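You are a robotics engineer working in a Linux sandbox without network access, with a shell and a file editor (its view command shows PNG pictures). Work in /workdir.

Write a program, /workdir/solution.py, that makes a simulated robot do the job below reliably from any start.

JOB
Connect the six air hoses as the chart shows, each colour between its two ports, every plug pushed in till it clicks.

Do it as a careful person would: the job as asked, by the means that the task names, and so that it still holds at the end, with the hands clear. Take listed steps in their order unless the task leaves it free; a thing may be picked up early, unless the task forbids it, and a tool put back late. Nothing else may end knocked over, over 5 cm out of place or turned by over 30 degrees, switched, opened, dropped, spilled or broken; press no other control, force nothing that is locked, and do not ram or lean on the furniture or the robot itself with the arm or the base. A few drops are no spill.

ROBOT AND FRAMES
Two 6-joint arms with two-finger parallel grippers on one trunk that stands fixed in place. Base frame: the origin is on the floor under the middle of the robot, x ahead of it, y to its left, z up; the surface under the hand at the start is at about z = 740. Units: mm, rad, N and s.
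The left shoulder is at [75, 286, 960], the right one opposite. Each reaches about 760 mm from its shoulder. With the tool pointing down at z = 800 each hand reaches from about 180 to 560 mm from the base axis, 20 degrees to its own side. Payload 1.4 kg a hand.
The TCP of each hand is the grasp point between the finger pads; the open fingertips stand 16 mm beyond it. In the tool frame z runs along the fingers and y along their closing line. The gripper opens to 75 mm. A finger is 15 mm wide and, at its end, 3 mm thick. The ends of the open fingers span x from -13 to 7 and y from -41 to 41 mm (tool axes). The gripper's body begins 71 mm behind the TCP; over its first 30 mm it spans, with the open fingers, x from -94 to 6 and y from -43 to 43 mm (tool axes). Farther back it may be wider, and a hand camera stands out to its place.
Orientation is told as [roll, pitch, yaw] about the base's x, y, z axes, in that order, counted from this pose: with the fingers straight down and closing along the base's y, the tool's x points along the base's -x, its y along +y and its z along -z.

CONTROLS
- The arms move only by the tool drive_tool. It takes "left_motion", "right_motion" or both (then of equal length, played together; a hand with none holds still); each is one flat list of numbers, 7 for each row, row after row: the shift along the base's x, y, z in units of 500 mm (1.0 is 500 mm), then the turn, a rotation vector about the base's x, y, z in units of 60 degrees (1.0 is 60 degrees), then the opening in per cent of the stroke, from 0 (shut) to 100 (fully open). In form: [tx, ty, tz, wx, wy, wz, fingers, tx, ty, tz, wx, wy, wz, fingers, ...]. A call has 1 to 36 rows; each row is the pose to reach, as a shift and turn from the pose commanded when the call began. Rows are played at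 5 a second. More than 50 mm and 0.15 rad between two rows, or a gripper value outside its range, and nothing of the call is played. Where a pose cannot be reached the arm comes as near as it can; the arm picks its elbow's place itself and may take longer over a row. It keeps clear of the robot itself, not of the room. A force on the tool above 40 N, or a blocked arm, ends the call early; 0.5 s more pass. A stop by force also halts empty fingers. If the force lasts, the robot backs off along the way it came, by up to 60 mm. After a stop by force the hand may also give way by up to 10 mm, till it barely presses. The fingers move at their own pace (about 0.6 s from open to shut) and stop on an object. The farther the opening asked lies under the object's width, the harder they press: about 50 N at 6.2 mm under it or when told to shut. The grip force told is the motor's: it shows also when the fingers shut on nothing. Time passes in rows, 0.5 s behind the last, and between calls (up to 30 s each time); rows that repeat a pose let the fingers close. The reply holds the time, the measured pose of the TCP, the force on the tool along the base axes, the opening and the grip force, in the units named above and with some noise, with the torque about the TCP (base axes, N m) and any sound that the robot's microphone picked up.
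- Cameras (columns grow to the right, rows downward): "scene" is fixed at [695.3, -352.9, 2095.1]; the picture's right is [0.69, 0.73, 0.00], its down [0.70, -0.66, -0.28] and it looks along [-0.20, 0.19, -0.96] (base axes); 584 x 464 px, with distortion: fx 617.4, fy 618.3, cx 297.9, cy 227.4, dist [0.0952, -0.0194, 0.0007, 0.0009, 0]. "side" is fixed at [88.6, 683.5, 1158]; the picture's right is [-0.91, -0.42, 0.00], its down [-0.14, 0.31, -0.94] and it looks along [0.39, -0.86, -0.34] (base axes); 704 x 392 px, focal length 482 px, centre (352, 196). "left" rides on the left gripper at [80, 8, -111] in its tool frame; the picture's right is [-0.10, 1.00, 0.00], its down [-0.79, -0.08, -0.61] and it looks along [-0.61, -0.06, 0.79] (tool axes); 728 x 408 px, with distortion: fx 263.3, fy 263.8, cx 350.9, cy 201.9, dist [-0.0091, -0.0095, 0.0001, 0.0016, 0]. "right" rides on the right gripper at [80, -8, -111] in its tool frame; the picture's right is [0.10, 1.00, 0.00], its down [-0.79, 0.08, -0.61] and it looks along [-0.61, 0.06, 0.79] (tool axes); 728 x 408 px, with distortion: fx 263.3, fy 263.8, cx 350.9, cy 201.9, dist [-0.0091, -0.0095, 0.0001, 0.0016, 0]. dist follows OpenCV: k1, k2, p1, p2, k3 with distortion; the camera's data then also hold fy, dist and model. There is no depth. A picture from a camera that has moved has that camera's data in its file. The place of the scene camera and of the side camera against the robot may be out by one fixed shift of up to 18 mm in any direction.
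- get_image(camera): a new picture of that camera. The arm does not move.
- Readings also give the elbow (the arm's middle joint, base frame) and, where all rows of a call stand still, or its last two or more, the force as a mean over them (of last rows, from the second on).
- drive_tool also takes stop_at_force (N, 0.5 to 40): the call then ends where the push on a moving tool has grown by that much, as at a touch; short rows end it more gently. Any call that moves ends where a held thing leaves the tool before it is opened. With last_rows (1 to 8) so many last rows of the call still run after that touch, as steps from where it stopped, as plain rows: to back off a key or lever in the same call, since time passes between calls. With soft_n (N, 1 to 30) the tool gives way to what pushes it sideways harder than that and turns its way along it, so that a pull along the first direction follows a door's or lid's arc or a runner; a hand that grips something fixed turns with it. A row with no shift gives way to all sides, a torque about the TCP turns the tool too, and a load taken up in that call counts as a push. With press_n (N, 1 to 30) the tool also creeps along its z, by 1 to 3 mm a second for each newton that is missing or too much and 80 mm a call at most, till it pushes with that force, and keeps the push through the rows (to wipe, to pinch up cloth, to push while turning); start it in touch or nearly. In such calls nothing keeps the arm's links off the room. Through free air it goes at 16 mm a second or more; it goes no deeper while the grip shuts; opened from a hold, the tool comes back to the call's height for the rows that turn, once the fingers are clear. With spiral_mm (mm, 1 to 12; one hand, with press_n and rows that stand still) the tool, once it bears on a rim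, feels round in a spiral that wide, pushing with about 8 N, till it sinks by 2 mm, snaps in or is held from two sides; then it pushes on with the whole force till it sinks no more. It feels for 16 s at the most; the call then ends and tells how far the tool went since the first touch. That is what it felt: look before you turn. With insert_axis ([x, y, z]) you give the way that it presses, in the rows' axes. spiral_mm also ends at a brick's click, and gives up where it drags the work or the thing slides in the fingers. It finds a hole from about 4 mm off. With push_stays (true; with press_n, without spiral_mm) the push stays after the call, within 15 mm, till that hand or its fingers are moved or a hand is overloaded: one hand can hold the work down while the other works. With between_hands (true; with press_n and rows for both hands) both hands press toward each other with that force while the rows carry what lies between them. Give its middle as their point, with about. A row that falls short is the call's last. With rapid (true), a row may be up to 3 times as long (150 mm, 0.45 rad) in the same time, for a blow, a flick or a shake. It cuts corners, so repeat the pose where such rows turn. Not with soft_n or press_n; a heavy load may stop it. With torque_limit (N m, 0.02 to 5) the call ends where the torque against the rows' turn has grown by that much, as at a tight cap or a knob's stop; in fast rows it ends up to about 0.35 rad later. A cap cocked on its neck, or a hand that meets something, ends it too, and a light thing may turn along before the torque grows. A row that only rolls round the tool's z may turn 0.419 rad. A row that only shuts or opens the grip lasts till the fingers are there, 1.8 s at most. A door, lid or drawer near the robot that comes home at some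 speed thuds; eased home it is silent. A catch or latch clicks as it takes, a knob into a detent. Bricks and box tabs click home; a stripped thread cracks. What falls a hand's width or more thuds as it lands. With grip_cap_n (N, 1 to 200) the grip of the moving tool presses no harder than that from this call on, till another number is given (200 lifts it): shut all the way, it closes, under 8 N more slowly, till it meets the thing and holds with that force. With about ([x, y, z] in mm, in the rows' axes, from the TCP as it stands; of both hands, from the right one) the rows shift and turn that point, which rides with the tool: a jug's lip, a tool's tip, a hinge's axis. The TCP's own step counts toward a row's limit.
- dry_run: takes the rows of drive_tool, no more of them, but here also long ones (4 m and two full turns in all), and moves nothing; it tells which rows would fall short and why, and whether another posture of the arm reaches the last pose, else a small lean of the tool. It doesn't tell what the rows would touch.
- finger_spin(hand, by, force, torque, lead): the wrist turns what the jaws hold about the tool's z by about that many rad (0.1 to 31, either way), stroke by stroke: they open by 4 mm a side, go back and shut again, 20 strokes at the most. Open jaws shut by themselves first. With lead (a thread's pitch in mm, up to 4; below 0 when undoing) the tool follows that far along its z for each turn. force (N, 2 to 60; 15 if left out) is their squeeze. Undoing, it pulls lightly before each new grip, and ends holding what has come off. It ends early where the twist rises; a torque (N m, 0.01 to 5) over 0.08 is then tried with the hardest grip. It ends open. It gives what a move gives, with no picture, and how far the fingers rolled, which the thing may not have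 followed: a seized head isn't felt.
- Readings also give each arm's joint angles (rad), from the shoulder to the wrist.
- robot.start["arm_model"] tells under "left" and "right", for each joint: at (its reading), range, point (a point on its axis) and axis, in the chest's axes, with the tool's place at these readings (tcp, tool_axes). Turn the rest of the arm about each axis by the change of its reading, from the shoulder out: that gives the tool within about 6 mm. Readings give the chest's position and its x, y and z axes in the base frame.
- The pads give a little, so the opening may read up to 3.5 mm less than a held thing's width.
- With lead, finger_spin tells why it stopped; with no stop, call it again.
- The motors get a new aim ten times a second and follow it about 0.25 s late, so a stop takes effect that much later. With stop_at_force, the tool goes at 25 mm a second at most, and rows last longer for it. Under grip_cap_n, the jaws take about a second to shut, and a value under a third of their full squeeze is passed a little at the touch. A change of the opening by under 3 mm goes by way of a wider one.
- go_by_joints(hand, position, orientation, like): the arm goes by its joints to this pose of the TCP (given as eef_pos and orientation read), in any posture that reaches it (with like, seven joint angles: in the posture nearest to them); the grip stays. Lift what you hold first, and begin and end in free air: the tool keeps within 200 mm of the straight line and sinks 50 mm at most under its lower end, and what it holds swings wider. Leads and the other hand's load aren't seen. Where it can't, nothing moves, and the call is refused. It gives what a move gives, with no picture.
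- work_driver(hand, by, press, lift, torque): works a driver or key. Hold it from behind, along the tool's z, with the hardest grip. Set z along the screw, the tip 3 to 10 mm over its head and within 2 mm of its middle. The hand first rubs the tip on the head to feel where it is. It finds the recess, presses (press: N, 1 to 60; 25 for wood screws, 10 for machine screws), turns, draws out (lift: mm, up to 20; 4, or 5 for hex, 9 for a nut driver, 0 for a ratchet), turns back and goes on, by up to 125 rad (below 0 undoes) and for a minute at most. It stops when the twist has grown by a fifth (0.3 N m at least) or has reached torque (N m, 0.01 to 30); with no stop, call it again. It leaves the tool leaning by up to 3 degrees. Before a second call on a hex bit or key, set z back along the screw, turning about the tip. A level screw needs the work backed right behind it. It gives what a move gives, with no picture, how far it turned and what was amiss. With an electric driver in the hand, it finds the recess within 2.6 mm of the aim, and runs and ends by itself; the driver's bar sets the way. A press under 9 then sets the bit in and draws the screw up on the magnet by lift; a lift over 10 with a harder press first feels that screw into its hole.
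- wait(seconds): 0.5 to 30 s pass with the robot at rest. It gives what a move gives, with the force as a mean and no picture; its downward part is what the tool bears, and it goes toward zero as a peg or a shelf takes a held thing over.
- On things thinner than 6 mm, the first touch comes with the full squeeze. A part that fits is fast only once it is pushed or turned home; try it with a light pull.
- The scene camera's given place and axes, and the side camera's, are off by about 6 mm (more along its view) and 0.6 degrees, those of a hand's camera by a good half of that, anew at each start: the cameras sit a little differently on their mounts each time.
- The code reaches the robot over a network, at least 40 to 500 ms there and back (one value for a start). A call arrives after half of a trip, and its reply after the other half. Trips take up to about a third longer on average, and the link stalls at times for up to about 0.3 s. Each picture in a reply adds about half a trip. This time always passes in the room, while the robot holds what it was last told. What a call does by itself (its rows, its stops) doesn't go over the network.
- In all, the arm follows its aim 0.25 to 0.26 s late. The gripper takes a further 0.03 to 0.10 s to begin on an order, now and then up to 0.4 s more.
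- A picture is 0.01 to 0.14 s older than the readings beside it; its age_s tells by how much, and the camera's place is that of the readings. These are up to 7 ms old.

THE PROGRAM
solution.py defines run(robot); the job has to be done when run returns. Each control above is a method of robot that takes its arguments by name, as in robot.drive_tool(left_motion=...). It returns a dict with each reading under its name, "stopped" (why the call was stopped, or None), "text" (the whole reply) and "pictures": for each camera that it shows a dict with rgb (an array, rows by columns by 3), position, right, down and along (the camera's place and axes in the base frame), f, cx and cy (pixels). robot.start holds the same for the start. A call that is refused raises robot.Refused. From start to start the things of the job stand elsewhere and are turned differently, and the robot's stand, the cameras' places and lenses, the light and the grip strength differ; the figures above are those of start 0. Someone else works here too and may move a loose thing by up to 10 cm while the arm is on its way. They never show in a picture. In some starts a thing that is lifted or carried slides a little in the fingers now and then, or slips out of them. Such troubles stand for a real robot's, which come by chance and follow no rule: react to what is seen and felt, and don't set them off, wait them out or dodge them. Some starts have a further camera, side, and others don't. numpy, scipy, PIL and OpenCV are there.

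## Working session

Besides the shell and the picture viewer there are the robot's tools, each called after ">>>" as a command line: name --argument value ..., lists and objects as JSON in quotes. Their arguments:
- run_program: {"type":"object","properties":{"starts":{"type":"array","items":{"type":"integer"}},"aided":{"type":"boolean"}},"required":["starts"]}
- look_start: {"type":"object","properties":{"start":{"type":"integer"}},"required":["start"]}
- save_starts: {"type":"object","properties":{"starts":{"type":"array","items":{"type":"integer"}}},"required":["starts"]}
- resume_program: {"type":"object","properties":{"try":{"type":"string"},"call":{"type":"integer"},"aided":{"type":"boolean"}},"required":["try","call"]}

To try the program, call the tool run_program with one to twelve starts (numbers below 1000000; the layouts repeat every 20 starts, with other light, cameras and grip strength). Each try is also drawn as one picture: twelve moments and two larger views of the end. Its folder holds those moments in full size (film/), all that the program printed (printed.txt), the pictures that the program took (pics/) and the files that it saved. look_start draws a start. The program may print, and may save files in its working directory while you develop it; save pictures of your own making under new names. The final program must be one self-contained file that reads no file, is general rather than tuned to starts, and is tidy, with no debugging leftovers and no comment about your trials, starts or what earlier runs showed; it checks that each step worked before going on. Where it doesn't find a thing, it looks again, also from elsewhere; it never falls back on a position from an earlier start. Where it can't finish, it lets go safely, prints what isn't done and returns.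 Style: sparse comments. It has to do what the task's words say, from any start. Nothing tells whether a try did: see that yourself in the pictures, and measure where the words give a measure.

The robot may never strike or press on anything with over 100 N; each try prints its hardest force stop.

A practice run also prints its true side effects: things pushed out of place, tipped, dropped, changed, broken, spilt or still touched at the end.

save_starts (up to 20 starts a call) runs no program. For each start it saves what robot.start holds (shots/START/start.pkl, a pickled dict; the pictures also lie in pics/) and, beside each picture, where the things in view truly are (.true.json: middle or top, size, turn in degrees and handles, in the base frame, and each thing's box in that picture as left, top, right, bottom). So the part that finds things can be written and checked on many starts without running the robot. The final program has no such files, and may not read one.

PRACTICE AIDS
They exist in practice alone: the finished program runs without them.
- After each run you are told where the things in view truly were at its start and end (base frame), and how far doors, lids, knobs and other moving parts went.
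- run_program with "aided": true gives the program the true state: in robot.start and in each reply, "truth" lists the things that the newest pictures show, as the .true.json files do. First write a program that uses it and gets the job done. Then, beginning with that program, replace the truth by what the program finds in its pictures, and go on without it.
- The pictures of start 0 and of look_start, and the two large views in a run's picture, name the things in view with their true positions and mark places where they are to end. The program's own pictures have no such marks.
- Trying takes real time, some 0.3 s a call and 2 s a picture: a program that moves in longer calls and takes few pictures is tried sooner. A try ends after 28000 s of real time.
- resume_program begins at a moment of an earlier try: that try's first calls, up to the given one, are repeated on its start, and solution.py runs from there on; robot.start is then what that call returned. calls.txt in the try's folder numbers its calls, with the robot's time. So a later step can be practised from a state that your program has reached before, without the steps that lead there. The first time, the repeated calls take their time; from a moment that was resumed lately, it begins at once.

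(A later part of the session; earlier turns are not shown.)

View /workdir/v/a.png

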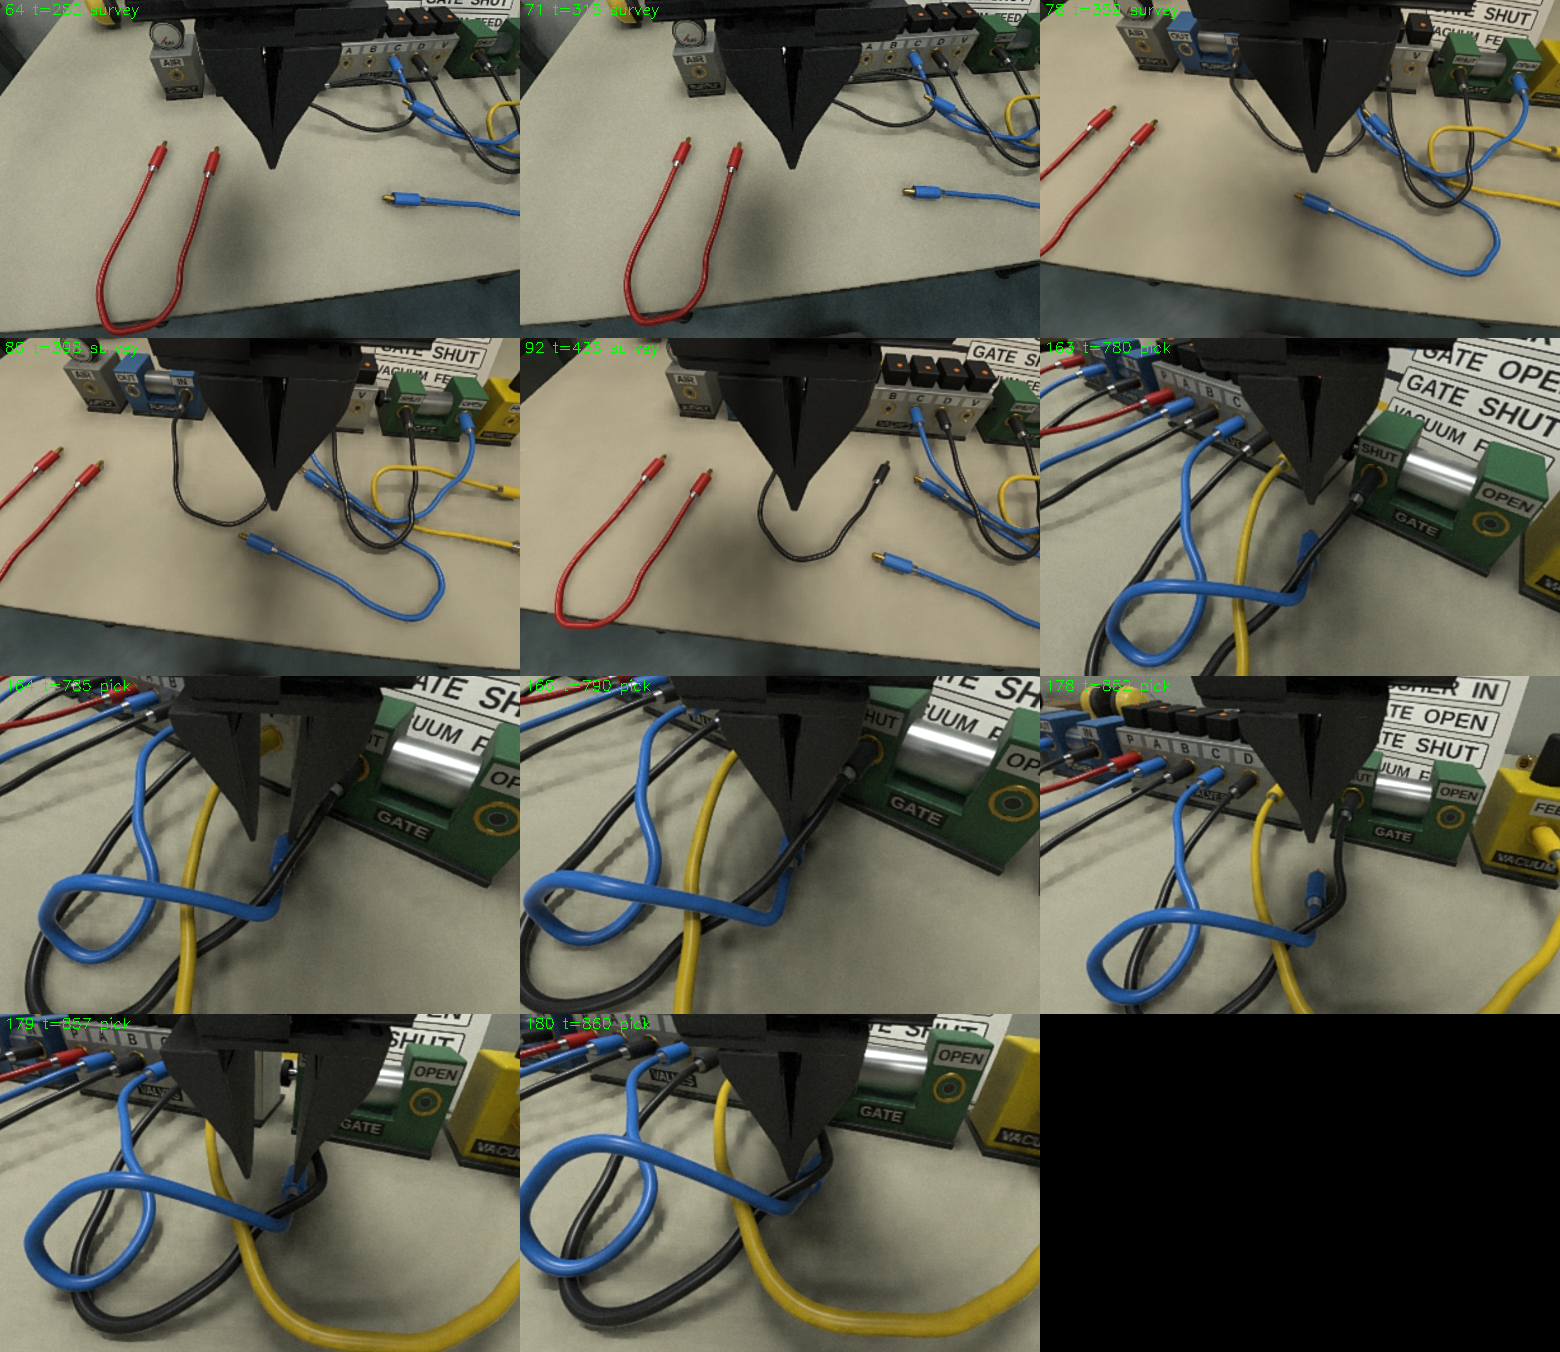

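```bash
cd /workdir && ls && wc -l src/*.py && cat src/e_plan.py
```

```text
cam.py
cv_.py
dbg.py
dev.py
ends.py
exp1.py
exp2.py
exp3.py
fl.py
lib0.py
m1.py
m10.py
m11.py
m12.py
m13.py
m14.py
m15.py
m16.py
m17.py
m18.py
m19.py
m2.pkl
m2.py
m20.py
m21.py
m22.py
m23.py
m24.py
m25.py
m26.py
m27.py
m28.py
m29.py
m3.pkl
m3.py
m30.pkl
m30.py
m31.py
m32.py
m4.py
m5.py
m6.py
m7.py
m8.py
m9.py
mkres.py
pics
rl.sh
runs
shots
sol_007.py
solution.py
src
src_v1
src_v2
src_v3
src_v4
src_v5
start0
sv.py
v
zv.py
   98 src/a_geom.py
  166 src/b_rack.py
  180 src/c_sight.py
   58 src/c_trace.py
  221 src/d_hand.py
  276 src/e_plan.py
  381 src/f_job.py
 1380 total


PITCH, RISE = 28., 15.7
CORNER = np.array([6., 0, 15.5])
BLADE_Z, BLADE_FRONT, BLADE_THICK = [-56, -48, -15, 16], [-94, -58, -32, -9], [25, 23, 8.5, 3]


def mesh(*axes):
    return np.stack(np.meshgrid(*axes, indexing='ij'), -1)


def blade_points(opening):
    """Points in the tool frame that fill the open fingers and the gap between them."""
    points = []
    for z in (14.5, 10, 5, 0, -6, -12, -18, -25, -32, -39):
        for x in np.arange(6, np.interp(z, BLADE_Z, BLADE_FRONT) - 1, -5):
            points += [(x, side * y, z) for side in (1, -1)
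                       for y in np.arange(opening / 2 + np.interp(z, BLADE_Z, BLADE_THICK) - .5, 1, -2.5)]
    return np.array(points)


def hull_points(opening):
    """Points on the outside of the fingers, the gripper's body and its camera (tool frame)."""
    z = np.linspace(16, -56, 19)
    half = opening / 2 + np.interp(z, BLADE_Z, BLADE_THICK)
    points = [np.c_[np.interp(z, BLADE_Z, BLADE_FRONT), side * half * share, z] for side in (1, -1) for share in (1, .5)]
    points += [np.c_[np.full(19, 7), side * half, z] for side in (1, -1)]
    points += [mesh(np.linspace(-94, 6, 6), np.linspace(-45, 45, 7), [-71]), mesh([60, 82, 104], [-30, 0, 30], [-88])]
    return np.vstack([part.reshape(-1, 3) for part in points])


BLADES = {opening: blade_points(opening) for opening in (18, 21, 24)}
HULLS = {opening: hull_points(opening) for opening in (0, 18, 21, 24)}


def intrusion(points, filled):
    """How deep the points come into the table, the rack or the plugs in its ports."""
    x, y, z = np.moveaxis(points, -1, 0)
    top = np.where(abs(y) < 115, 99, np.where(abs(abs(y) - 300) < 25, 120, 0))
    depth = [-z - 1, np.minimum.reduce([x + 8, 332 - abs(y), 8 - z]), np.minimum.reduce([x + 3, 328 - abs(y), 77 - z]),
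             np.minimum(x - 6, top - z)]
    stub = np.interp(x, [-66, -43, -37], [0, 2, 8])
    depth += [np.minimum(stub, RADIUS + 1.5 - np.hypot(y - PORTS[port], z - HOLE_Z)) for port in filled]
    return np.maximum(np.max(depth, (0, -1)), 0)


def rest_pose(port, x, y):
    """How the loose end of a hose in this port settles when let go at (x, y): the bow springs open."""
    way = np.sign(PORTS[PARTNER[port]] - PORTS[port])
    aside = np.maximum((y - PORTS[port]) * way, np.interp(-x, [25, 42, 62, 90, 130, 170], [50, 88, 113, 128, 148, 160]))
    yaw = way * np.radians(.2 * aside - .36 * x - 20)
    return np.stack(np.broadcast_arrays(x, PORTS[port] + way * aside, RADIUS, yaw, 0), -1)


def landing(plug, port):
    """Where the other end of a loose hose is drawn to when this plug goes into the port."""
    way = np.sign(PORTS[PARTNER[port]] - PORTS[port])
    x, y, _ = plug.p + 60 * way * heading(plug.pose[3] + np.pi / 2)
    return rest_pose(port, min(-25, x * np.clip(.3 + .0045 * way * (y - PORTS[port]), .3, 1)), y)


def nearness(poses, points, reach):
    """For plugs at the poses, how near each point is to where the fingers would take them; at most 1."""
    grip = (poses[..., :3] - 8 * heading(poses[..., 3]))[..., None, :2]
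    return np.exp(-(np.linalg.norm(grip - points[:, :2], axis=-1) / reach) ** 2)


def hindrance(poses, line):
    """How much the line's hose, once connected, is in the way of plugs at the poses. It is stiff near its ports."""
    a, b = PORTS[line[1]], PORTS[line[2]]
    middle, size = np.array([-36, (a + b) / 2]), np.array([195 - .36 * abs(a - b), abs(a - b) / 2])
    bow = np.vstack([[-15, a], middle + size * heading(np.linspace(.5, 1.5, 31) * np.pi)[:, :2], [-15, b]])
    enclosed = np.linalg.norm((poses[..., :2] - middle) / size, axis=-1) < 1
    return (nearness(poses, bow, 26) * np.interp(bow[:, 0], [-110, -50], [2.5, 8])).max(-1) + enclosed


class Scene:
    """Pictures of one moment, and the loose plugs in them with their hoses."""

    def __init__(self, views, filled, colours=COLOURS):
        self.views, self.filled, self.traces, self.ways = views, set(filled), {}, {}
        self.seated = {port: seated(port) for port in filled}
        found = [plug for plug in find_plugs(views, colours)
                 if plug.score > .42 and self.is_loose(plug) and self.traced(plug)[12][1][0] < 9]
        self.plugs = [plug for plug in found if plug.score > .6 or not any(
            self.lies_on(plug, other) and (other.score > plug.score or not self.lies_on(other, plug)) for other in found)]

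    def lies_on(self, plug, other):
        """Whether what looks like a plug is only a piece of the other plug or of its hose."""
        way = self.way(other)[:24]
        along = abs(np.cos(way[:, 3] - plug.pose[3])) > .85
        return plug.colour == other.colour and (along & (np.linalg.norm(way[:, :3] - plug.p, axis=1) < 8)).any()

    def is_loose(self, plug):
        return all(np.linalg.norm(plug.p - other.p) > 13 for other in self.seated.values())

    def traced(self, plug):
        if plug not in self.traces:
            self.traces[plug] = trace(self.views, plug, 1.1 * HOSE)
        return self.traces[plug]

    def way(self, plug):
        """Places (x, y, z, yaw) along the plug's hose, from the plug on."""
        if plug not in self.ways:
            self.ways[plug] = course(self.traced(plug)[:int(.95 * HOSE / STEP)])
        return self.ways[plug]

    def is_left(self, plug):
        """Whether the plug is the left one of its hose, laid as a plain U that opens to the rack."""
        yaws = self.way(plug)[:int(.8 * HOSE / STEP), 3]
        return yaws[-1] > yaws[0]

    def link(self, plug, other):
        """The doubt that both plugs are on one hose, traced from either end, and its way from the first."""
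        (cost, step, index), back = link_cost(self.traced(plug), other), link_cost(self.traced(other), plug)
        way = (course(self.traced(plug)[:step + 1], index) if cost < back[0] else
               course(self.traced(other)[:back[1] + 1], back[2])[::-1] + [0, 0, 0, np.pi])
        return min(cost, back[0]) + max(0, .55 - min(plug.score, other.score)), way

    def mate(self, port, before):
        """The loose end of the hose in this port and how doubtful it is; plugs that lie as before are less likely."""
        plug = self.seated[port]
        loose = [other for other in self.plugs if other.colour == plug.colour]
        ends = loose + [other for other in self.seated.values() if other.colour == plug.colour and other is not plug]
        doubts = np.array([self.link(other, plug)[0] for other in loose] + [np.inf])
        if len(ends) == 3 and loose:
            rest = np.array([min(self.link(*(end for end in ends if end is not other))[0], .8) for other in loose])
            doubts[:-1] += rest - rest.min()
        doubts[:-1] += [.12 * any(np.linalg.norm(other.p - old.p) < 3.5 for old in before) for other in loose]
        if doubts.min() > .4:
            end = course(self.traced(plug)[:int(HOSE / STEP) + 1])[-1]
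            guess = np.r_[end[:2] + TAIL * heading(end[3])[:2], max(end[2], RADIUS), end[3], 0]
            loose.append(fit_plug(self.views, plug.colour, guess, [9, 9, 4, .3, .15]))
            if self.is_loose(loose[-1]) and all(np.linalg.norm(loose[-1].p - other.p) > 8 for other in loose[:-1]):
                doubts[-1] = self.link(loose[-1], plug)[0] + .1
        if np.isinf(doubts.min()):
            return np.inf, None
        other = loose[doubts.argmin()]
        if doubts.min() < .6 or other not in self.plugs:
            self.ways[other] = self.link(other, plug)[1]
        return doubts.min(), other

    def clutter(self, points, plug, length):
        """For each point, how surely a hose or plug is there, apart from this plug and a length of its hose."""
        shape, points = points.shape[:-1], points.reshape(-1, 3)
        own = np.vstack([plug.at(np.array([NOSE, BODY])), self.way(plug)[:int(length / STEP), :3]])
        seen, least = np.zeros((len(COLOURS), len(points))), np.ones((len(COLOURS), len(points)))
        for view in self.views:
            scale = view.K[0, 0] / max((plug.p - view.p) @ view.R[:, 2], 100)
            line = np.round(np.clip(view.project(own), -1e4, 1e4)).astype(np.int32)
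            mask = np.zeros(view.free.shape, np.uint8)
            cv2.polylines(mask, [line], False, 1, int(scale * 7 + 2))
            cv2.polylines(mask, [line[1:3]], False, 1, int(scale * 15 + 2))
            uv = view.project(points)
            sight = view.sample(uv, view.free) * view.inside(uv)
            clear = sight * (1 - view.sample(uv, mask.astype(np.float32)))
            ground_x = view.p[0] + (points[:, 0] - view.p[0]) * view.p[2] / np.maximum(view.p[2] - points[:, 2], 1)
            for k, colour in enumerate(COLOURS):
                value = view.sample(uv, view.maps[colour])
                valid = clear if colour in (plug.colour, 'black') else sight
                least[k] = np.minimum(least[k], np.maximum(value, 1 - valid))
                seen[k] = np.maximum(seen[k], value * valid * ((ground_x < -9) | (colour == 'red')))
        return np.clip(np.minimum(seen, least).max(0) * 2 - .6, 0, 1).reshape(shape)

    def cover(self, plug, part, along, aside):
        """A map round the part of what lies or hangs higher than it."""
        column = mesh(along, aside, np.arange(RADIUS + 7, 58 - min(part.p[2], 30), 4))
        return self.clutter(part.p + column @ rot(-part.pose[3] * EZ), plug, max(150, part.behind + 20)).max(2)

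    def way_out(self, plug, grasp):
        """The level shift that draws the gripped part out from under other hoses and off the rack."""
        part, along, aside = grasp.part, np.arange(-87, 49, 3.), np.arange(-60, 61, 3.)
        cover = cv2.blur(self.cover(plug, part, along, aside), (9, 19))[9:-9, 4:-4].ravel()
        shifts = mesh(along - 18, aside, [0])[9:-9, 4:-4].reshape(-1, 3)
        costs = 45 * cover + np.linalg.norm(shifts + (18 if part.score else 45) * EX, axis=1) / 14
        shifts = shifts @ rot(-part.pose[3] * EZ)
        x = grasp.p[0] + shifts[:, 0]
        costs += (x + 75).clip(0) / 2 + (-210 - x).clip(0) / 10 + (-shifts @ grasp.entry).clip(0) / 150
        return shifts[costs.argmin()]

    def entries(self, plug, part, port):
        """Places beside a part where shut fingers can come down, as level offsets, and their costs."""
        along, aside = np.arange(-57, 49, 3.), np.arange(-45, 46, 3.)
        cover = self.cover(plug, part, along, aside)
        cover = .6 * cv2.blur(cover, (5, 7)) + .4 * cv2.blur(cover, (7, 9))
        offsets = mesh(along + 3, aside, [0])[4:-4:2, 3:-3:2].reshape(-1, 3)
        costs = 22 * cover[4:-4:2, 3:-3:2].ravel() + np.linalg.norm(offsets, axis=1) / 14 + offsets[:, 0].clip(0) / 40
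        offsets = offsets @ rot(-part.pose[3] * EZ)
        return offsets, costs + (offsets[:, 1] * np.sign(part.p[1] - PORTS[port])).clip(0) / 40

    def rated(self, plug, port, grasps):
        """The grasps with the best entry and the cost of each, cheapest first."""
        points = [grasp.p + BLADES[grasp.opening] @ grasp.R.T for grasp in grasps]
        cells, index = np.unique(np.round(np.vstack(points) / 1.5), axis=0, return_inverse=True)
        own = max(150, grasps[-1].part.behind + 20)
        met = np.split(self.clutter(cells * 1.5, plug, own)[index.ravel()], np.cumsum([len(p) for p in points]))
        entries = {part: self.entries(plug, part, port) for part in {grasp.part for grasp in grasps}}
        for grasp, hits, places in zip(grasps, met, points):
            firmness = (np.interp(places[:, 2] - grasp.part.p[2], [8, 20], [1, .03])
                        + np.interp(places[:, 0], [-95, -50], [0, .15]))
            grasp.met = (hits * firmness).sum()
            grasp.hit = intrusion(grasp.p + np.vstack([HULLS[grasp.opening], HULLS[0]]) @ grasp.R.T, self.filled)
            offsets, costs = entries[grasp.part]
            best = np.argsort(costs)[:30]
            hulls = grasp.p + RISE * EZ + offsets[best, None] + HULLS[0] @ grasp.R.T
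            costs = costs[best] + 4 * intrusion(hulls, self.filled)
            grasp.entry = offsets[best[costs.argmin()]]
            grasp.way_in = costs.min()  # dbg
            grasp.cost += grasp.met + 7 * grasp.hit + costs.min()
        return sorted(grasps, key=lambda grasp: grasp.cost)

    def plug_grasps(self, plug, port):
        """Grasps with which the plug can be pushed home."""
        return self.rated(plug, port, [
            Grasp(plug, along, pitch, roll, opening, aside, .3 * (along < -10) + .6 * (pitch > PITCH) + abs(roll) / 12 + extra)
            for along in (-10, -13) for pitch in (PITCH, 34) for roll in (0, -14, 14)
            for opening, aside, extra in ((24, 0, 0), (18, 0, .4), (21, 3, .8), (21, -3, .8))])

    def holds(self, plug, port):
        """Grasps on the plug or on its hose with which it can be laid elsewhere."""
        way = self.way(plug)
        parts = [(plug, along, max(0, .5 - plug.score) * 30) for along in (-10, -2)]
        for k in range(4, min(36, len(way) - 2), 2):
            chord = way[k - 2] - way[k + 2]
            part = Plug(plug.colour, [*way[k, :3], np.arctan2(chord[1], chord[0]), 0], 0., TAIL + k * STEP)
            parts.append((part, -7, 1 + k / 6 + 4 * abs(np.sin(chord[3])) + max(0, part.p[2] - 22) / 2))
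        return self.rated(plug, port, [Grasp(part, along, pitch, 0, 21, 0, cost + (pitch > 12) * .5, turned)
                                       for part, along, cost in parts for pitch in (12, PITCH) for turned in (False, True)])

    def spots(self, plug, port, behind):
        """Poses for laying the plug down in the clear before its port, held so far behind it; best first."""
        low, high = np.sort([PORTS[port], plug.p[1]]) + [-100, 100]
        corner = np.array([-250, low - 60])
        cover = self.clutter(mesh(np.arange(-250, 0, 4), np.arange(low - 60, high + 60, 4), np.arange(3, 56, 4)), plug, 250)
        cover = np.maximum(cover[..., :5].max(2), .5 * cover.max(2))
        xs, ys = np.arange(-170, -62, 12), np.arange(low, high, 12)
        if PARTNER[port] in self.filled:
            spots = rest_pose(PARTNER[port], xs[:, None], ys).reshape(-1, 5)
        else:
            spots = mesh(xs, ys, [RADIUS], np.radians(np.arange(-90, 91, 30)), [0]).reshape(-1, 5)
        room = mesh(np.arange(-40 - behind, 33, 4), np.arange(-18, 19, 4), [0]).reshape(-1, 3)
        places = spots[:, None, :2] + (room @ rot(-spots[:, 3:4] * EZ))[..., :2]
        covered = ndimage.map_coordinates(cover, np.moveaxis((places - corner) / 4, 2, 0), order=1)
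        costs = (40 * np.average(covered, 1, np.interp(room[:, 0], [-50, -25], [.4, 1])) + 1.5 * abs(spots[:, 3])
                 + np.hypot(spots[:, 0] + 105, spots[:, 1] - PORTS[port]) / 60
                 + np.linalg.norm(spots[:, :2] - plug.p[:2], axis=1) / 160 + self.hindered(spots))
        return spots[np.argsort(costs)]

    def hindered(self, poses):
        return sum(hindrance(poses, line) for line in CHART if self.filled >= set(line[1:]))


class Grasp:
    """The tool's pose on a plug or a piece of hose: where along it the fingertips come, and how the tool leans."""

    def __init__(self, part, along, pitch, roll, opening, aside, cost, turned=False):
        self.along, self.pitch, self.roll, self.opening, self.aside = along, pitch, roll, opening, aside
        self.cost, self.turned = cost, turned
        self.entry = self.exit = np.zeros(3)
        self.put_on(part)

    def put_on(self, part):
        self.part = part
        frame = rot(part.pose[3] * EZ) @ rot(-part.pose[4] * EY) @ rot(np.pi * self.turned * EZ)
        self.R = frame @ attitude(self.pitch, 0, self.roll)
        corner = part.p + frame @ rot(np.radians(self.roll) * EX) @ [self.along, self.aside, -6.2]
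        lowest = corner[2] - abs(self.R[2, 1]) * (self.opening / 2 + 1.5)
        self.p = corner - self.R @ CORNER - self.R[:, 2] * max(0, .3 - lowest)

    def laying(self, plug, spot):
        """The tool's pose that brings the plug, held so, to the spot."""
        turn = rot((spot[3] - plug.pose[3]) * EZ)
        place = spot[:2] + (turn @ (self.part.p - plug.p))[:2]
        part = Plug(plug.colour, [*place, RADIUS + 1.5, self.part.pose[3] + spot[3] - plug.pose[3], 0])
        laid = Grasp(part, self.along, self.pitch, 0, self.opening, 0, 0, self.turned)
        return laid.p, laid.R
```

```bash
cd /workdir && cat src/f_job.py
```

```text
HELD, NOSE_BIAS = 12.4, np.array([.6, 0, -1.1])


def twin_of(line):
    return next((other for other in CHART if other[0] == line[0] and other != line), None)


class Job:
    def __init__(self, robot):
        self.rack = Rack()
        self.hands = [Hand(robot, side, self.rack) for side in ('left', 'right')]
        self.hand = None
        self.order = CHART
        self.places = {line: (PORTS[line[1]] + PORTS[line[2]]) / 2 for line in CHART}
        self.troubles = {line: 0 for line in CHART}
        self.moves = {line: 0 for line in CHART}
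        self.before = {colour: [] for colour in COLOURS}
        self.missed = []

    def park(self, hand):
        p, R = hand.read()
        aims = [(p + [-30, 0, 890 - p[2]], R)] if p[2] < 880 else []
        hand.drive(aims + [(np.array([330, 350. * hand.sign, 1000]), attitude(0))], step=48)

    def use(self, hand):
        if self.hand not in (None, hand):
            self.park(self.hand)
        self.hand = hand
        return hand

    def by_side(self, y):
        """The hands, the nearer to this place first; the working hand is favoured."""
        y = y - self.hands[0].error[1]
        return sorted(self.hands, key=lambda hand: -hand.sign * y - 45 * (hand is self.hand))

    def prepare(self, hand):
        """Finds the rack with this hand's camera, and the fingertips in its picture."""
        self.use(hand)
        for x, y, z, pitch in ((380, 120, 900, 18), (350, 40, 910, 20), (380, 200, 900, 18), (400, 80, 930, 10)):
            hand.drive([(np.array([x, y * hand.sign, z], float), attitude(pitch))], opening=0)
            if hand.look().placed:
                break
        else:
            return False
        views = []
        for x, y, z in ((-150, 330, 150), (-110, 400, 140), (-190, 250, 160), (-170, 150, 170), (-140, 380, 190)):
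            hand.fly((np.array([x, y * hand.sign, z], float), attitude(0)), opening=STROKE)
            views.append(hand.look())
            hand.grip(35)
            views.append(hand.look())
            if hand.gauge_fingers(views):
                break
        print(' fingers', len(views), hand.mount, hand.told_mount)  # dbg
        return True

    def survey(self, y, x=-180.):
        """Pictures from four sides of a place; ports that they show bare count as free again."""
        TAG[0] = 'survey'  # dbg
        y = np.clip(y, -290, 290)
        hand = self.use(self.by_side(y)[0])
        side = 1 if hand.pose()[0][1] > y else -1
        views = []
        for ahead, aside, z in ((50, 85, 160), (-48, 60, 175), (-48, -85, 175), (50, -60, 160)):
            hand.fly((np.array([x + ahead, y + aside * side, z]), attitude(0)), opening=0, step=48)
            views.append(hand.look())
        views = [view for view in views if view.placed] or views
        for line in CHART:
            for port in self.rack.filled & set(line[1:]):
                if self.rack.bareness(views, port) - max(0, plug_score(views, line[0], seated(port).pose[None], .4)[0]) > .36:
                    print('R bare', port)  # dbg
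                    self.rack.filled.remove(port)
                    self.places[line] = PORTS[port]
        return views

    def inspect(self):
        """Looks at all ports; after a pop that left none bare, the plug that stands out most is done again."""
        filled, popped = set(self.rack.filled), any(hand.popped for hand in self.hands)
        views = [view for y in (190, -190) for view in self.survey(y)]
        if popped and filled and filled == self.rack.filled:
            fits = {port: fit_plug([view for view in views if abs(view.p[1] - PORTS[port]) < 230], seated(port).colour,
                                   seated(port).pose, [4, .7, .7, .04, .03]) for port in filled}
            port = min(fits, key=lambda port: fits[port].p[0])
            print(' depths', {port: fit.p[0].round(1) for port, fit in fits.items()})  # dbg
            if fits[port].p[0] < -19:
                print('R stands out', port)  # dbg
                self.rack.filled.remove(port)
        for hand in self.hands:
            hand.popped = False

    def locate_hoses(self, views):
        """Notes where each hose lies, and the order in which they get least in each other's way."""
        scene = Scene(views, [])
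        plugs = {}
        for colour in COLOURS:
            lines = [line for line in CHART if line[0] == colour]
            found = sorted([plug for plug in scene.plugs if plug.colour == colour][:2 * len(lines)], key=lambda p: -p.p[1])
            if len(found) >= 2 * len(lines) - 1:
                plugs[lines[-1]], plugs[lines[0]] = found[-2:], found[:2]
        ways = {line: np.vstack([[plug.p, *scene.way(plug)[:40, :3]] for plug in plugs[line]]) for line in plugs}
        costs = {line: [] for line in CHART}
        for line in plugs:
            self.places[line] = np.mean([plug.p[1] for plug in plugs[line]])
            for plug in plugs[line]:
                poses = np.array([plug.pose, landing(plug, self.ports(line, False)[int(scene.is_left(plug))])])
                costs[line].append({other: (hindrance(poses, other).sum(),
                                            nearness(poses, ways[other], 16).max(1) @ [5, 3] if other in ways else 0)
                                    for other in CHART if other != line})
        self.order = min(permutations(CHART), key=lambda order: sum(
            min((sum(option[other][other in order[k:]] for other in option) for option in costs[line]), default=0)
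            for k, line in enumerate(order)))
        print(' places', list(self.places.values()), [line[1] for line in self.order])  # dbg

    def ports(self, line, filled):
        return sorted((port for port in line[1:] if (port in self.rack.filled) == filled), key=PORTS.get) if line else []

    def options(self, scene, line):
        """The loose plugs in the scene that may go to a port of this line, each with its port."""
        free, twin = self.ports(line, False), twin_of(line)
        loose, twin_free = [plug for plug in scene.plugs if plug.colour == line[0]], self.ports(twin, False)
        print(' loose', [np.r_[plug.pose, plug.score] for plug in loose])  # dbg
        if len(free) == 1:
            doubt, plug = scene.mate(self.ports(line, True)[0], self.before[line[0]] if twin_free else [])
            print(' mate', doubt, plug and plug.pose, plug and plug.score)  # dbg
            if doubt < (.6 if twin_free else .8) + .025 * self.troubles[line]:
                return [(plug, free[0])]
            return [(plug, free[0]) for plug in loose[:1] if not twin_free]
        if len(twin_free) == 1:
            doubt, taken = scene.mate(self.ports(twin, True)[0], [])
            loose = [plug for plug in loose if plug is not taken and (
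                doubt < .6 or any(scene.link(plug, other)[0] < .4 for other in loose if other is not plug))]
        elif twin_free:
            loose = [plug for plug in loose
                     if abs(plug.p[1] - self.places[line]) < abs(plug.p[1] - self.places[twin]) + 30]
        return [(plug, free[int(scene.is_left(plug))]) for plug in loose if free]

    def seek(self, line):
        """Looks where the hose was last, then from elsewhere; gives the scene and the options in it."""
        y = self.places[line]
        for y, x in ((y, -180), (y + 45, -160), (y - 45, -200), (240, -180), (0, -180), (-240, -180)):
            scene = Scene(self.survey(y, x), self.rack.filled, [line[0]])
            options = self.options(scene, line)
            if options:
                return scene, options
        return None, []

    def hand_for(self, grasp, port, to_port):
        """A hand that reaches the grasp and, if asked, the port."""
        for hand in self.by_side((grasp.p[1] + 2 * PORTS[port]) / 3):
            if hand.reaches(grasp.p, grasp.R) and (
                    not to_port or hand.reaches(np.array([-24., PORTS[port], 55]), attitude(grasp.pitch), spare=14)):
                return hand

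    def cheapest(self, grasps, port, connect, extra):
        """The best of the grasps that a hand reaches, as cost, grasp and hand."""
        costs = [grasp.cost + extra + 6 * sum(np.linalg.norm(grasp.p - place) < 12 for place in self.missed) for grasp in grasps]
        for cost, k, to_port in sorted((cost + 4 * (not to_port), k, to_port)
                                       for k, cost in enumerate(costs) for to_port in {True, connect}):
            hand = self.hand_for(grasps[k], port, to_port)
            if hand:
                g = grasps[k]; print(' plan', port, connect, hand.side, 'part', g.part.pose, 'score %.2f cost %.1f met %.1f hit %.1f in %.1f' % (g.part.score, cost, g.met, g.hit, g.way_in), g.along, g.pitch, g.roll, g.opening, g.aside, g.turned, 'entry', g.entry)  # dbg
                return cost, grasps[k], hand
        return np.inf, None, None

    def aim_again(self, hand, grasp, spread):
        """Looks, and moves the grasp to where its plug now shows; False if it doesn't show."""
        view, part = hand.look(), grasp.part
        if not part.score:
            return True
        plug = fit_plug([view], part.colour, part.pose, [spread, spread, .8, .04 * spread, .03], .8)
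        print(' refit', plug.pose, '%.2f' % plug.score)  # dbg
        if plug.score > .42:
            grasp.put_on(plug)
        return plug.score > .3

    def pick(self, hand, grasp):
        """Comes down shut, slides over the part so that hanging hoses go aside, opens and grips."""
        TAG[0] = 'pick'  # dbg
        above = grasp.p + grasp.entry
        hand.fly((above + [-10, 0, 100], grasp.R), (above + 57 * EZ, grasp.R), opening=0)
        if not self.aim_again(hand, grasp, 2):
            return False
        if not hand.steer(grasp.p + grasp.entry + RISE * EZ, grasp.R, step=12):
            return False
        if grasp.entry.any() and not hand.steer(grasp.p + RISE * EZ, grasp.R):
            return False
        hand.grip(grasp.opening)
        self.aim_again(hand, grasp, 2.5 if grasp.entry.any() else 1.2)
        if np.linalg.norm((hand.pose()[0] - grasp.p)[:2]) > 2.5:
            hand.steer(grasp.p + RISE * EZ, grasp.R)
        print(' beside', hand.pose()[0] - grasp.p)  # dbg
        if np.linalg.norm((hand.pose()[0] - grasp.p)[:2]) > 5 or not hand.steer(grasp.p, grasp.R):
            return False
        short = hand.pose()[0] - grasp.p
        print(' short', short, hand.force)  # dbg
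        if np.linalg.norm(short) > 6:
            return False
        if short[2] > 1 and hand.force[2] < 10:
            hand.shift(-min(short[2], 3) * EZ)
        if not hand.grip(0 if grasp.part.score else 2):
            hand.grip(hand.opening)
        hand.look()  # dbg
        print(' width', hand.width)  # dbg
        return abs(hand.width - HELD) < 1 if grasp.part.score else 3.2 < hand.width < 8

    def lifted(self, hand, grasp):
        """The way out from under other hoses and up."""
        p, R = hand.pose()
        p = p + grasp.exit + 4 * EZ
        return [(p, R), (np.r_[p[:2], 85], R)]

    def insert(self, hand, grasp, port):
        """Carries the held plug to the port and pushes it in till it snaps."""
        TAG[0] = 'insert ' + port  # dbg
        p, R = hand.pose()
        nose = R.T @ (grasp.part.at(NOSE) - p) * [1, 0, 1] + NOSE_BIAS
        print(' nose', nose)  # dbg
        R, hole = attitude(grasp.pitch), np.array([0, PORTS[port], HOLE_Z])

        def at(x, y=0., z=0.):
            return hole + [x, y, z] - R @ nose, R

        def nose_at():
            p, axes = hand.pose()
            return p + axes @ nose - hole

        def pressing(aim, depth, force):
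            return hand.loaded((aim[0] + depth * EX, aim[1]), force * EX, nose)

        if not hand.go(*self.lifted(hand, grasp), at(-35, 0, 28), at(-24), at(-15), step=25):
            return False
        hand.snapped = False
        tries, depths = [(0, 0), (0, 2.2), (0, -2.2), (2.2, 0), (-2.2, 0), (0, 5.5)], {}
        while tries:
            y, z = tries.pop(0)
            hand.look()
            if abs(hand.width - HELD) > 1.2 or np.linalg.norm(nose_at()[1:]) > 16:
                return False
            hand.steer(*at(-8, y, z), step=4)
            hand.steer(*at(-3, y, z), step=3)
            hand.look()
            print(' nose at', nose_at())  # dbg
            if np.linalg.norm(nose_at()[1:] - [y, z]) > 4:
                return False
            aim = hand.steered(*at(0, y, z))
            hand.drive([pressing(aim, 2, 1), pressing(aim, 8, 10)], step=4)
            depths[y, z] = nose_at()[0]
            in_hole = min(6.6, min(depths.values()) + 3.8)
            entered = depths[y, z] > in_hole
            print(' entered', nose_at())  # dbg
            for force in (23, 28, 33) * int(entered):
                if hand.snapped or nose_at()[0] > 22 or not hand.drive([pressing(aim, 12, force)], step=5):
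                    break
                print(' pushed', nose_at(), force, hand.snapped)  # dbg
            if hand.snapped:
                hand.drive([pressing(aim, 12, 0)], step=15)
                return True
            hand.go(at(0, y, z), at(-20, y, z), at(-14), step=12)
            if entered:
                break
            if max(depths.values()) > in_hole:
                tries.insert(0, max(depths, key=depths.get))
        return False

    def lay_down(self, hand, scene, plug, grasp, port, line):
        """Lays the plug, held by the grasp, at a clear spot before its port, as far as its hose lets it go."""
        TAG[0] = 'lay'  # dbg
        way = self.lifted(hand, grasp)
        (x, y, _), R = way[0]
        p, leash = np.array([np.clip(-170, x - 50, x), y, 22]), .8 * (HOSE + TAIL - grasp.part.behind)
        anchors = [np.array([-BODY - TAIL, PORTS[name], 22]) for name in self.ports(line, True)]
        for anchor in anchors:
            p = anchor + (p - anchor) * min(1, leash / np.linalg.norm(p - anchor))
        for spot in scene.spots(plug, port, grasp.part.behind)[:400]:
            pose = grasp.laying(plug, spot)
            if (abs(turn_of(pose[1] @ R.T)[2]) < 2.4 and all(np.linalg.norm(pose[0] - anchor) < leash for anchor in anchors)
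                    and not intrusion(pose[0] + HULLS[24] @ pose[1].T, self.rack.filled) and hand.reaches(*pose)):
                p, R = pose
                print(' spot', spot)  # dbg
                break
        if hand.go(*way, (np.r_[p[:2], 85], R), (p + 12 * EZ, R), step=25, stop_at_force=14):
            hand.steer(p, R)
        else:
            self.lower(hand)

    def lower(self, hand):
        p, R = hand.pose()
        hand.go((np.r_[min(p[0], -80), p[1:]], R), (np.r_[min(p[0], -80), p[1], min(p[2], 30)], R), stop_at_force=10)

    def let_go(self, hand, opening):
        """Opens, draws back, and shuts on the air to make sure that nothing came along."""
        for opening in (opening, 55, STROKE):
            hand.grip(opening)
            p, R = hand.pose()
            way = [(p - 45 * R[:, 2], R), (np.r_[min(p[0] - 40, -90), p[1], 140], R)]
            hand.go(*way if p[0] > -70 or hand.reaches(*way[1]) else [(np.r_[p[:2], 140], R)], step=30)
            hand.grip(0)
            if hand.width < 1.5:
                return
            print('R still held', hand.width)  # dbg
            self.lower(hand)
        hand.grip(STROKE)

    def plan(self, scene, options, line):
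        """The cheapest next step, as cost, grasp, hand, plug, port and whether it connects or only moves the plug."""
        crowded = len(self.ports(twin_of(line), False)) == 2 and abs(self.places[line] - self.places[twin_of(line)]) < 220
        plans = []
        for connect in (True, False):
            for plug, port in options:
                bias = abs(plug.p[1] - PORTS[port]) / 120 - 4 * plug.score - 4 * (crowded and port == line[2])
                if not self.ports(line, True):
                    bias += scene.hindered(landing(plug, port))
                grasps, extra = ((scene.plug_grasps(plug, port), max(0, .45 - plug.score) * 60) if connect else
                                 (scene.holds(plug, port), 6 + 3 * self.moves[line]))
                plans.append((bias, *self.cheapest(grasps, port, connect, extra), plug, port, connect))
            if min(plan[1] for plan in plans) < 7:
                break
        return min(plans, key=lambda plan: plan[0] + plan[1])[1:]

    def advance(self, line):
        """Tries to connect one more plug of the line's hose, or to lay it clear for that."""
        scene, options = self.seek(line)
        if not options:
            print('R unseen', line)  # dbg
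            return False
        cost, grasp, hand, plug, port, connect = self.plan(scene, options, line)
        if not hand or cost > 6 and not self.ports(line, True) and not self.troubles[line]:
            print('R later', line, 'cost %.1f' % cost)  # dbg
            return False
        self.before[line[0]] = scene.plugs
        grasp.exit = scene.way_out(plug, grasp)
        print(' exit', grasp.exit)  # dbg
        place, on_plug, opening = grasp.p, grasp.part is plug, 23
        held = self.pick(self.use(hand), grasp)
        if held and connect and self.insert(hand, grasp, port):
            self.rack.filled.add(port)
            self.places[line] = (3 * PORTS[port] + sum(PORTS[name] for name in line[1:])) / 5
        else:
            self.missed.append(place)
            if held and hand.width > 3.2:
                if connect:
                    grasp.exit = -35 * EX
                self.lay_down(hand, scene, grasp.part if on_plug else plug, grasp, port, line)
                self.places[line] = (hand.pose()[0][1] + self.places[line]) / 2
                self.moves[line] += not connect
                opening = 42
        self.let_go(hand, opening)
        print('R', port, hand.side[0], 'cost %.1f' % cost, 'connect' if connect else 'move', '' if held else 'MISSED', 'in' if port in self.rack.filled else 'FAILED' if connect else '', 't=%.0f' % hand.reply['clock'], 'POP' * hand.popped)  # dbg
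        return port in self.rack.filled

    def work(self):
        for hand in self.hands[::-1]:
            self.park(hand)
        views = []
        for hand in self.hands[::-1]:
            if not self.prepare(hand):
                return
            views += self.survey(170 * hand.sign)
        self.locate_hoses(views)
        inspected = False
        for _ in range(80):
            lines = [line for line in self.order if self.ports(line, False) and self.troubles[line] < 14]
            if not lines and inspected:
                break
            inspected = not lines or any(hand.popped for hand in self.hands)
            if inspected:
                self.inspect()
                continue
            line = min(lines, key=lambda line: self.troubles[line] - 4.5 * len(self.ports(line, True)))
            self.troubles[line] += not self.advance(line)


def run(robot):
    job = Job(robot)
    job.work()
    job.park(job.hand)
    for colour, *ports in CHART:
        for port in ports:
            if port not in job.rack.filled:
                print('Not done: no %s plug is in port %s.' % (colour, port))
```

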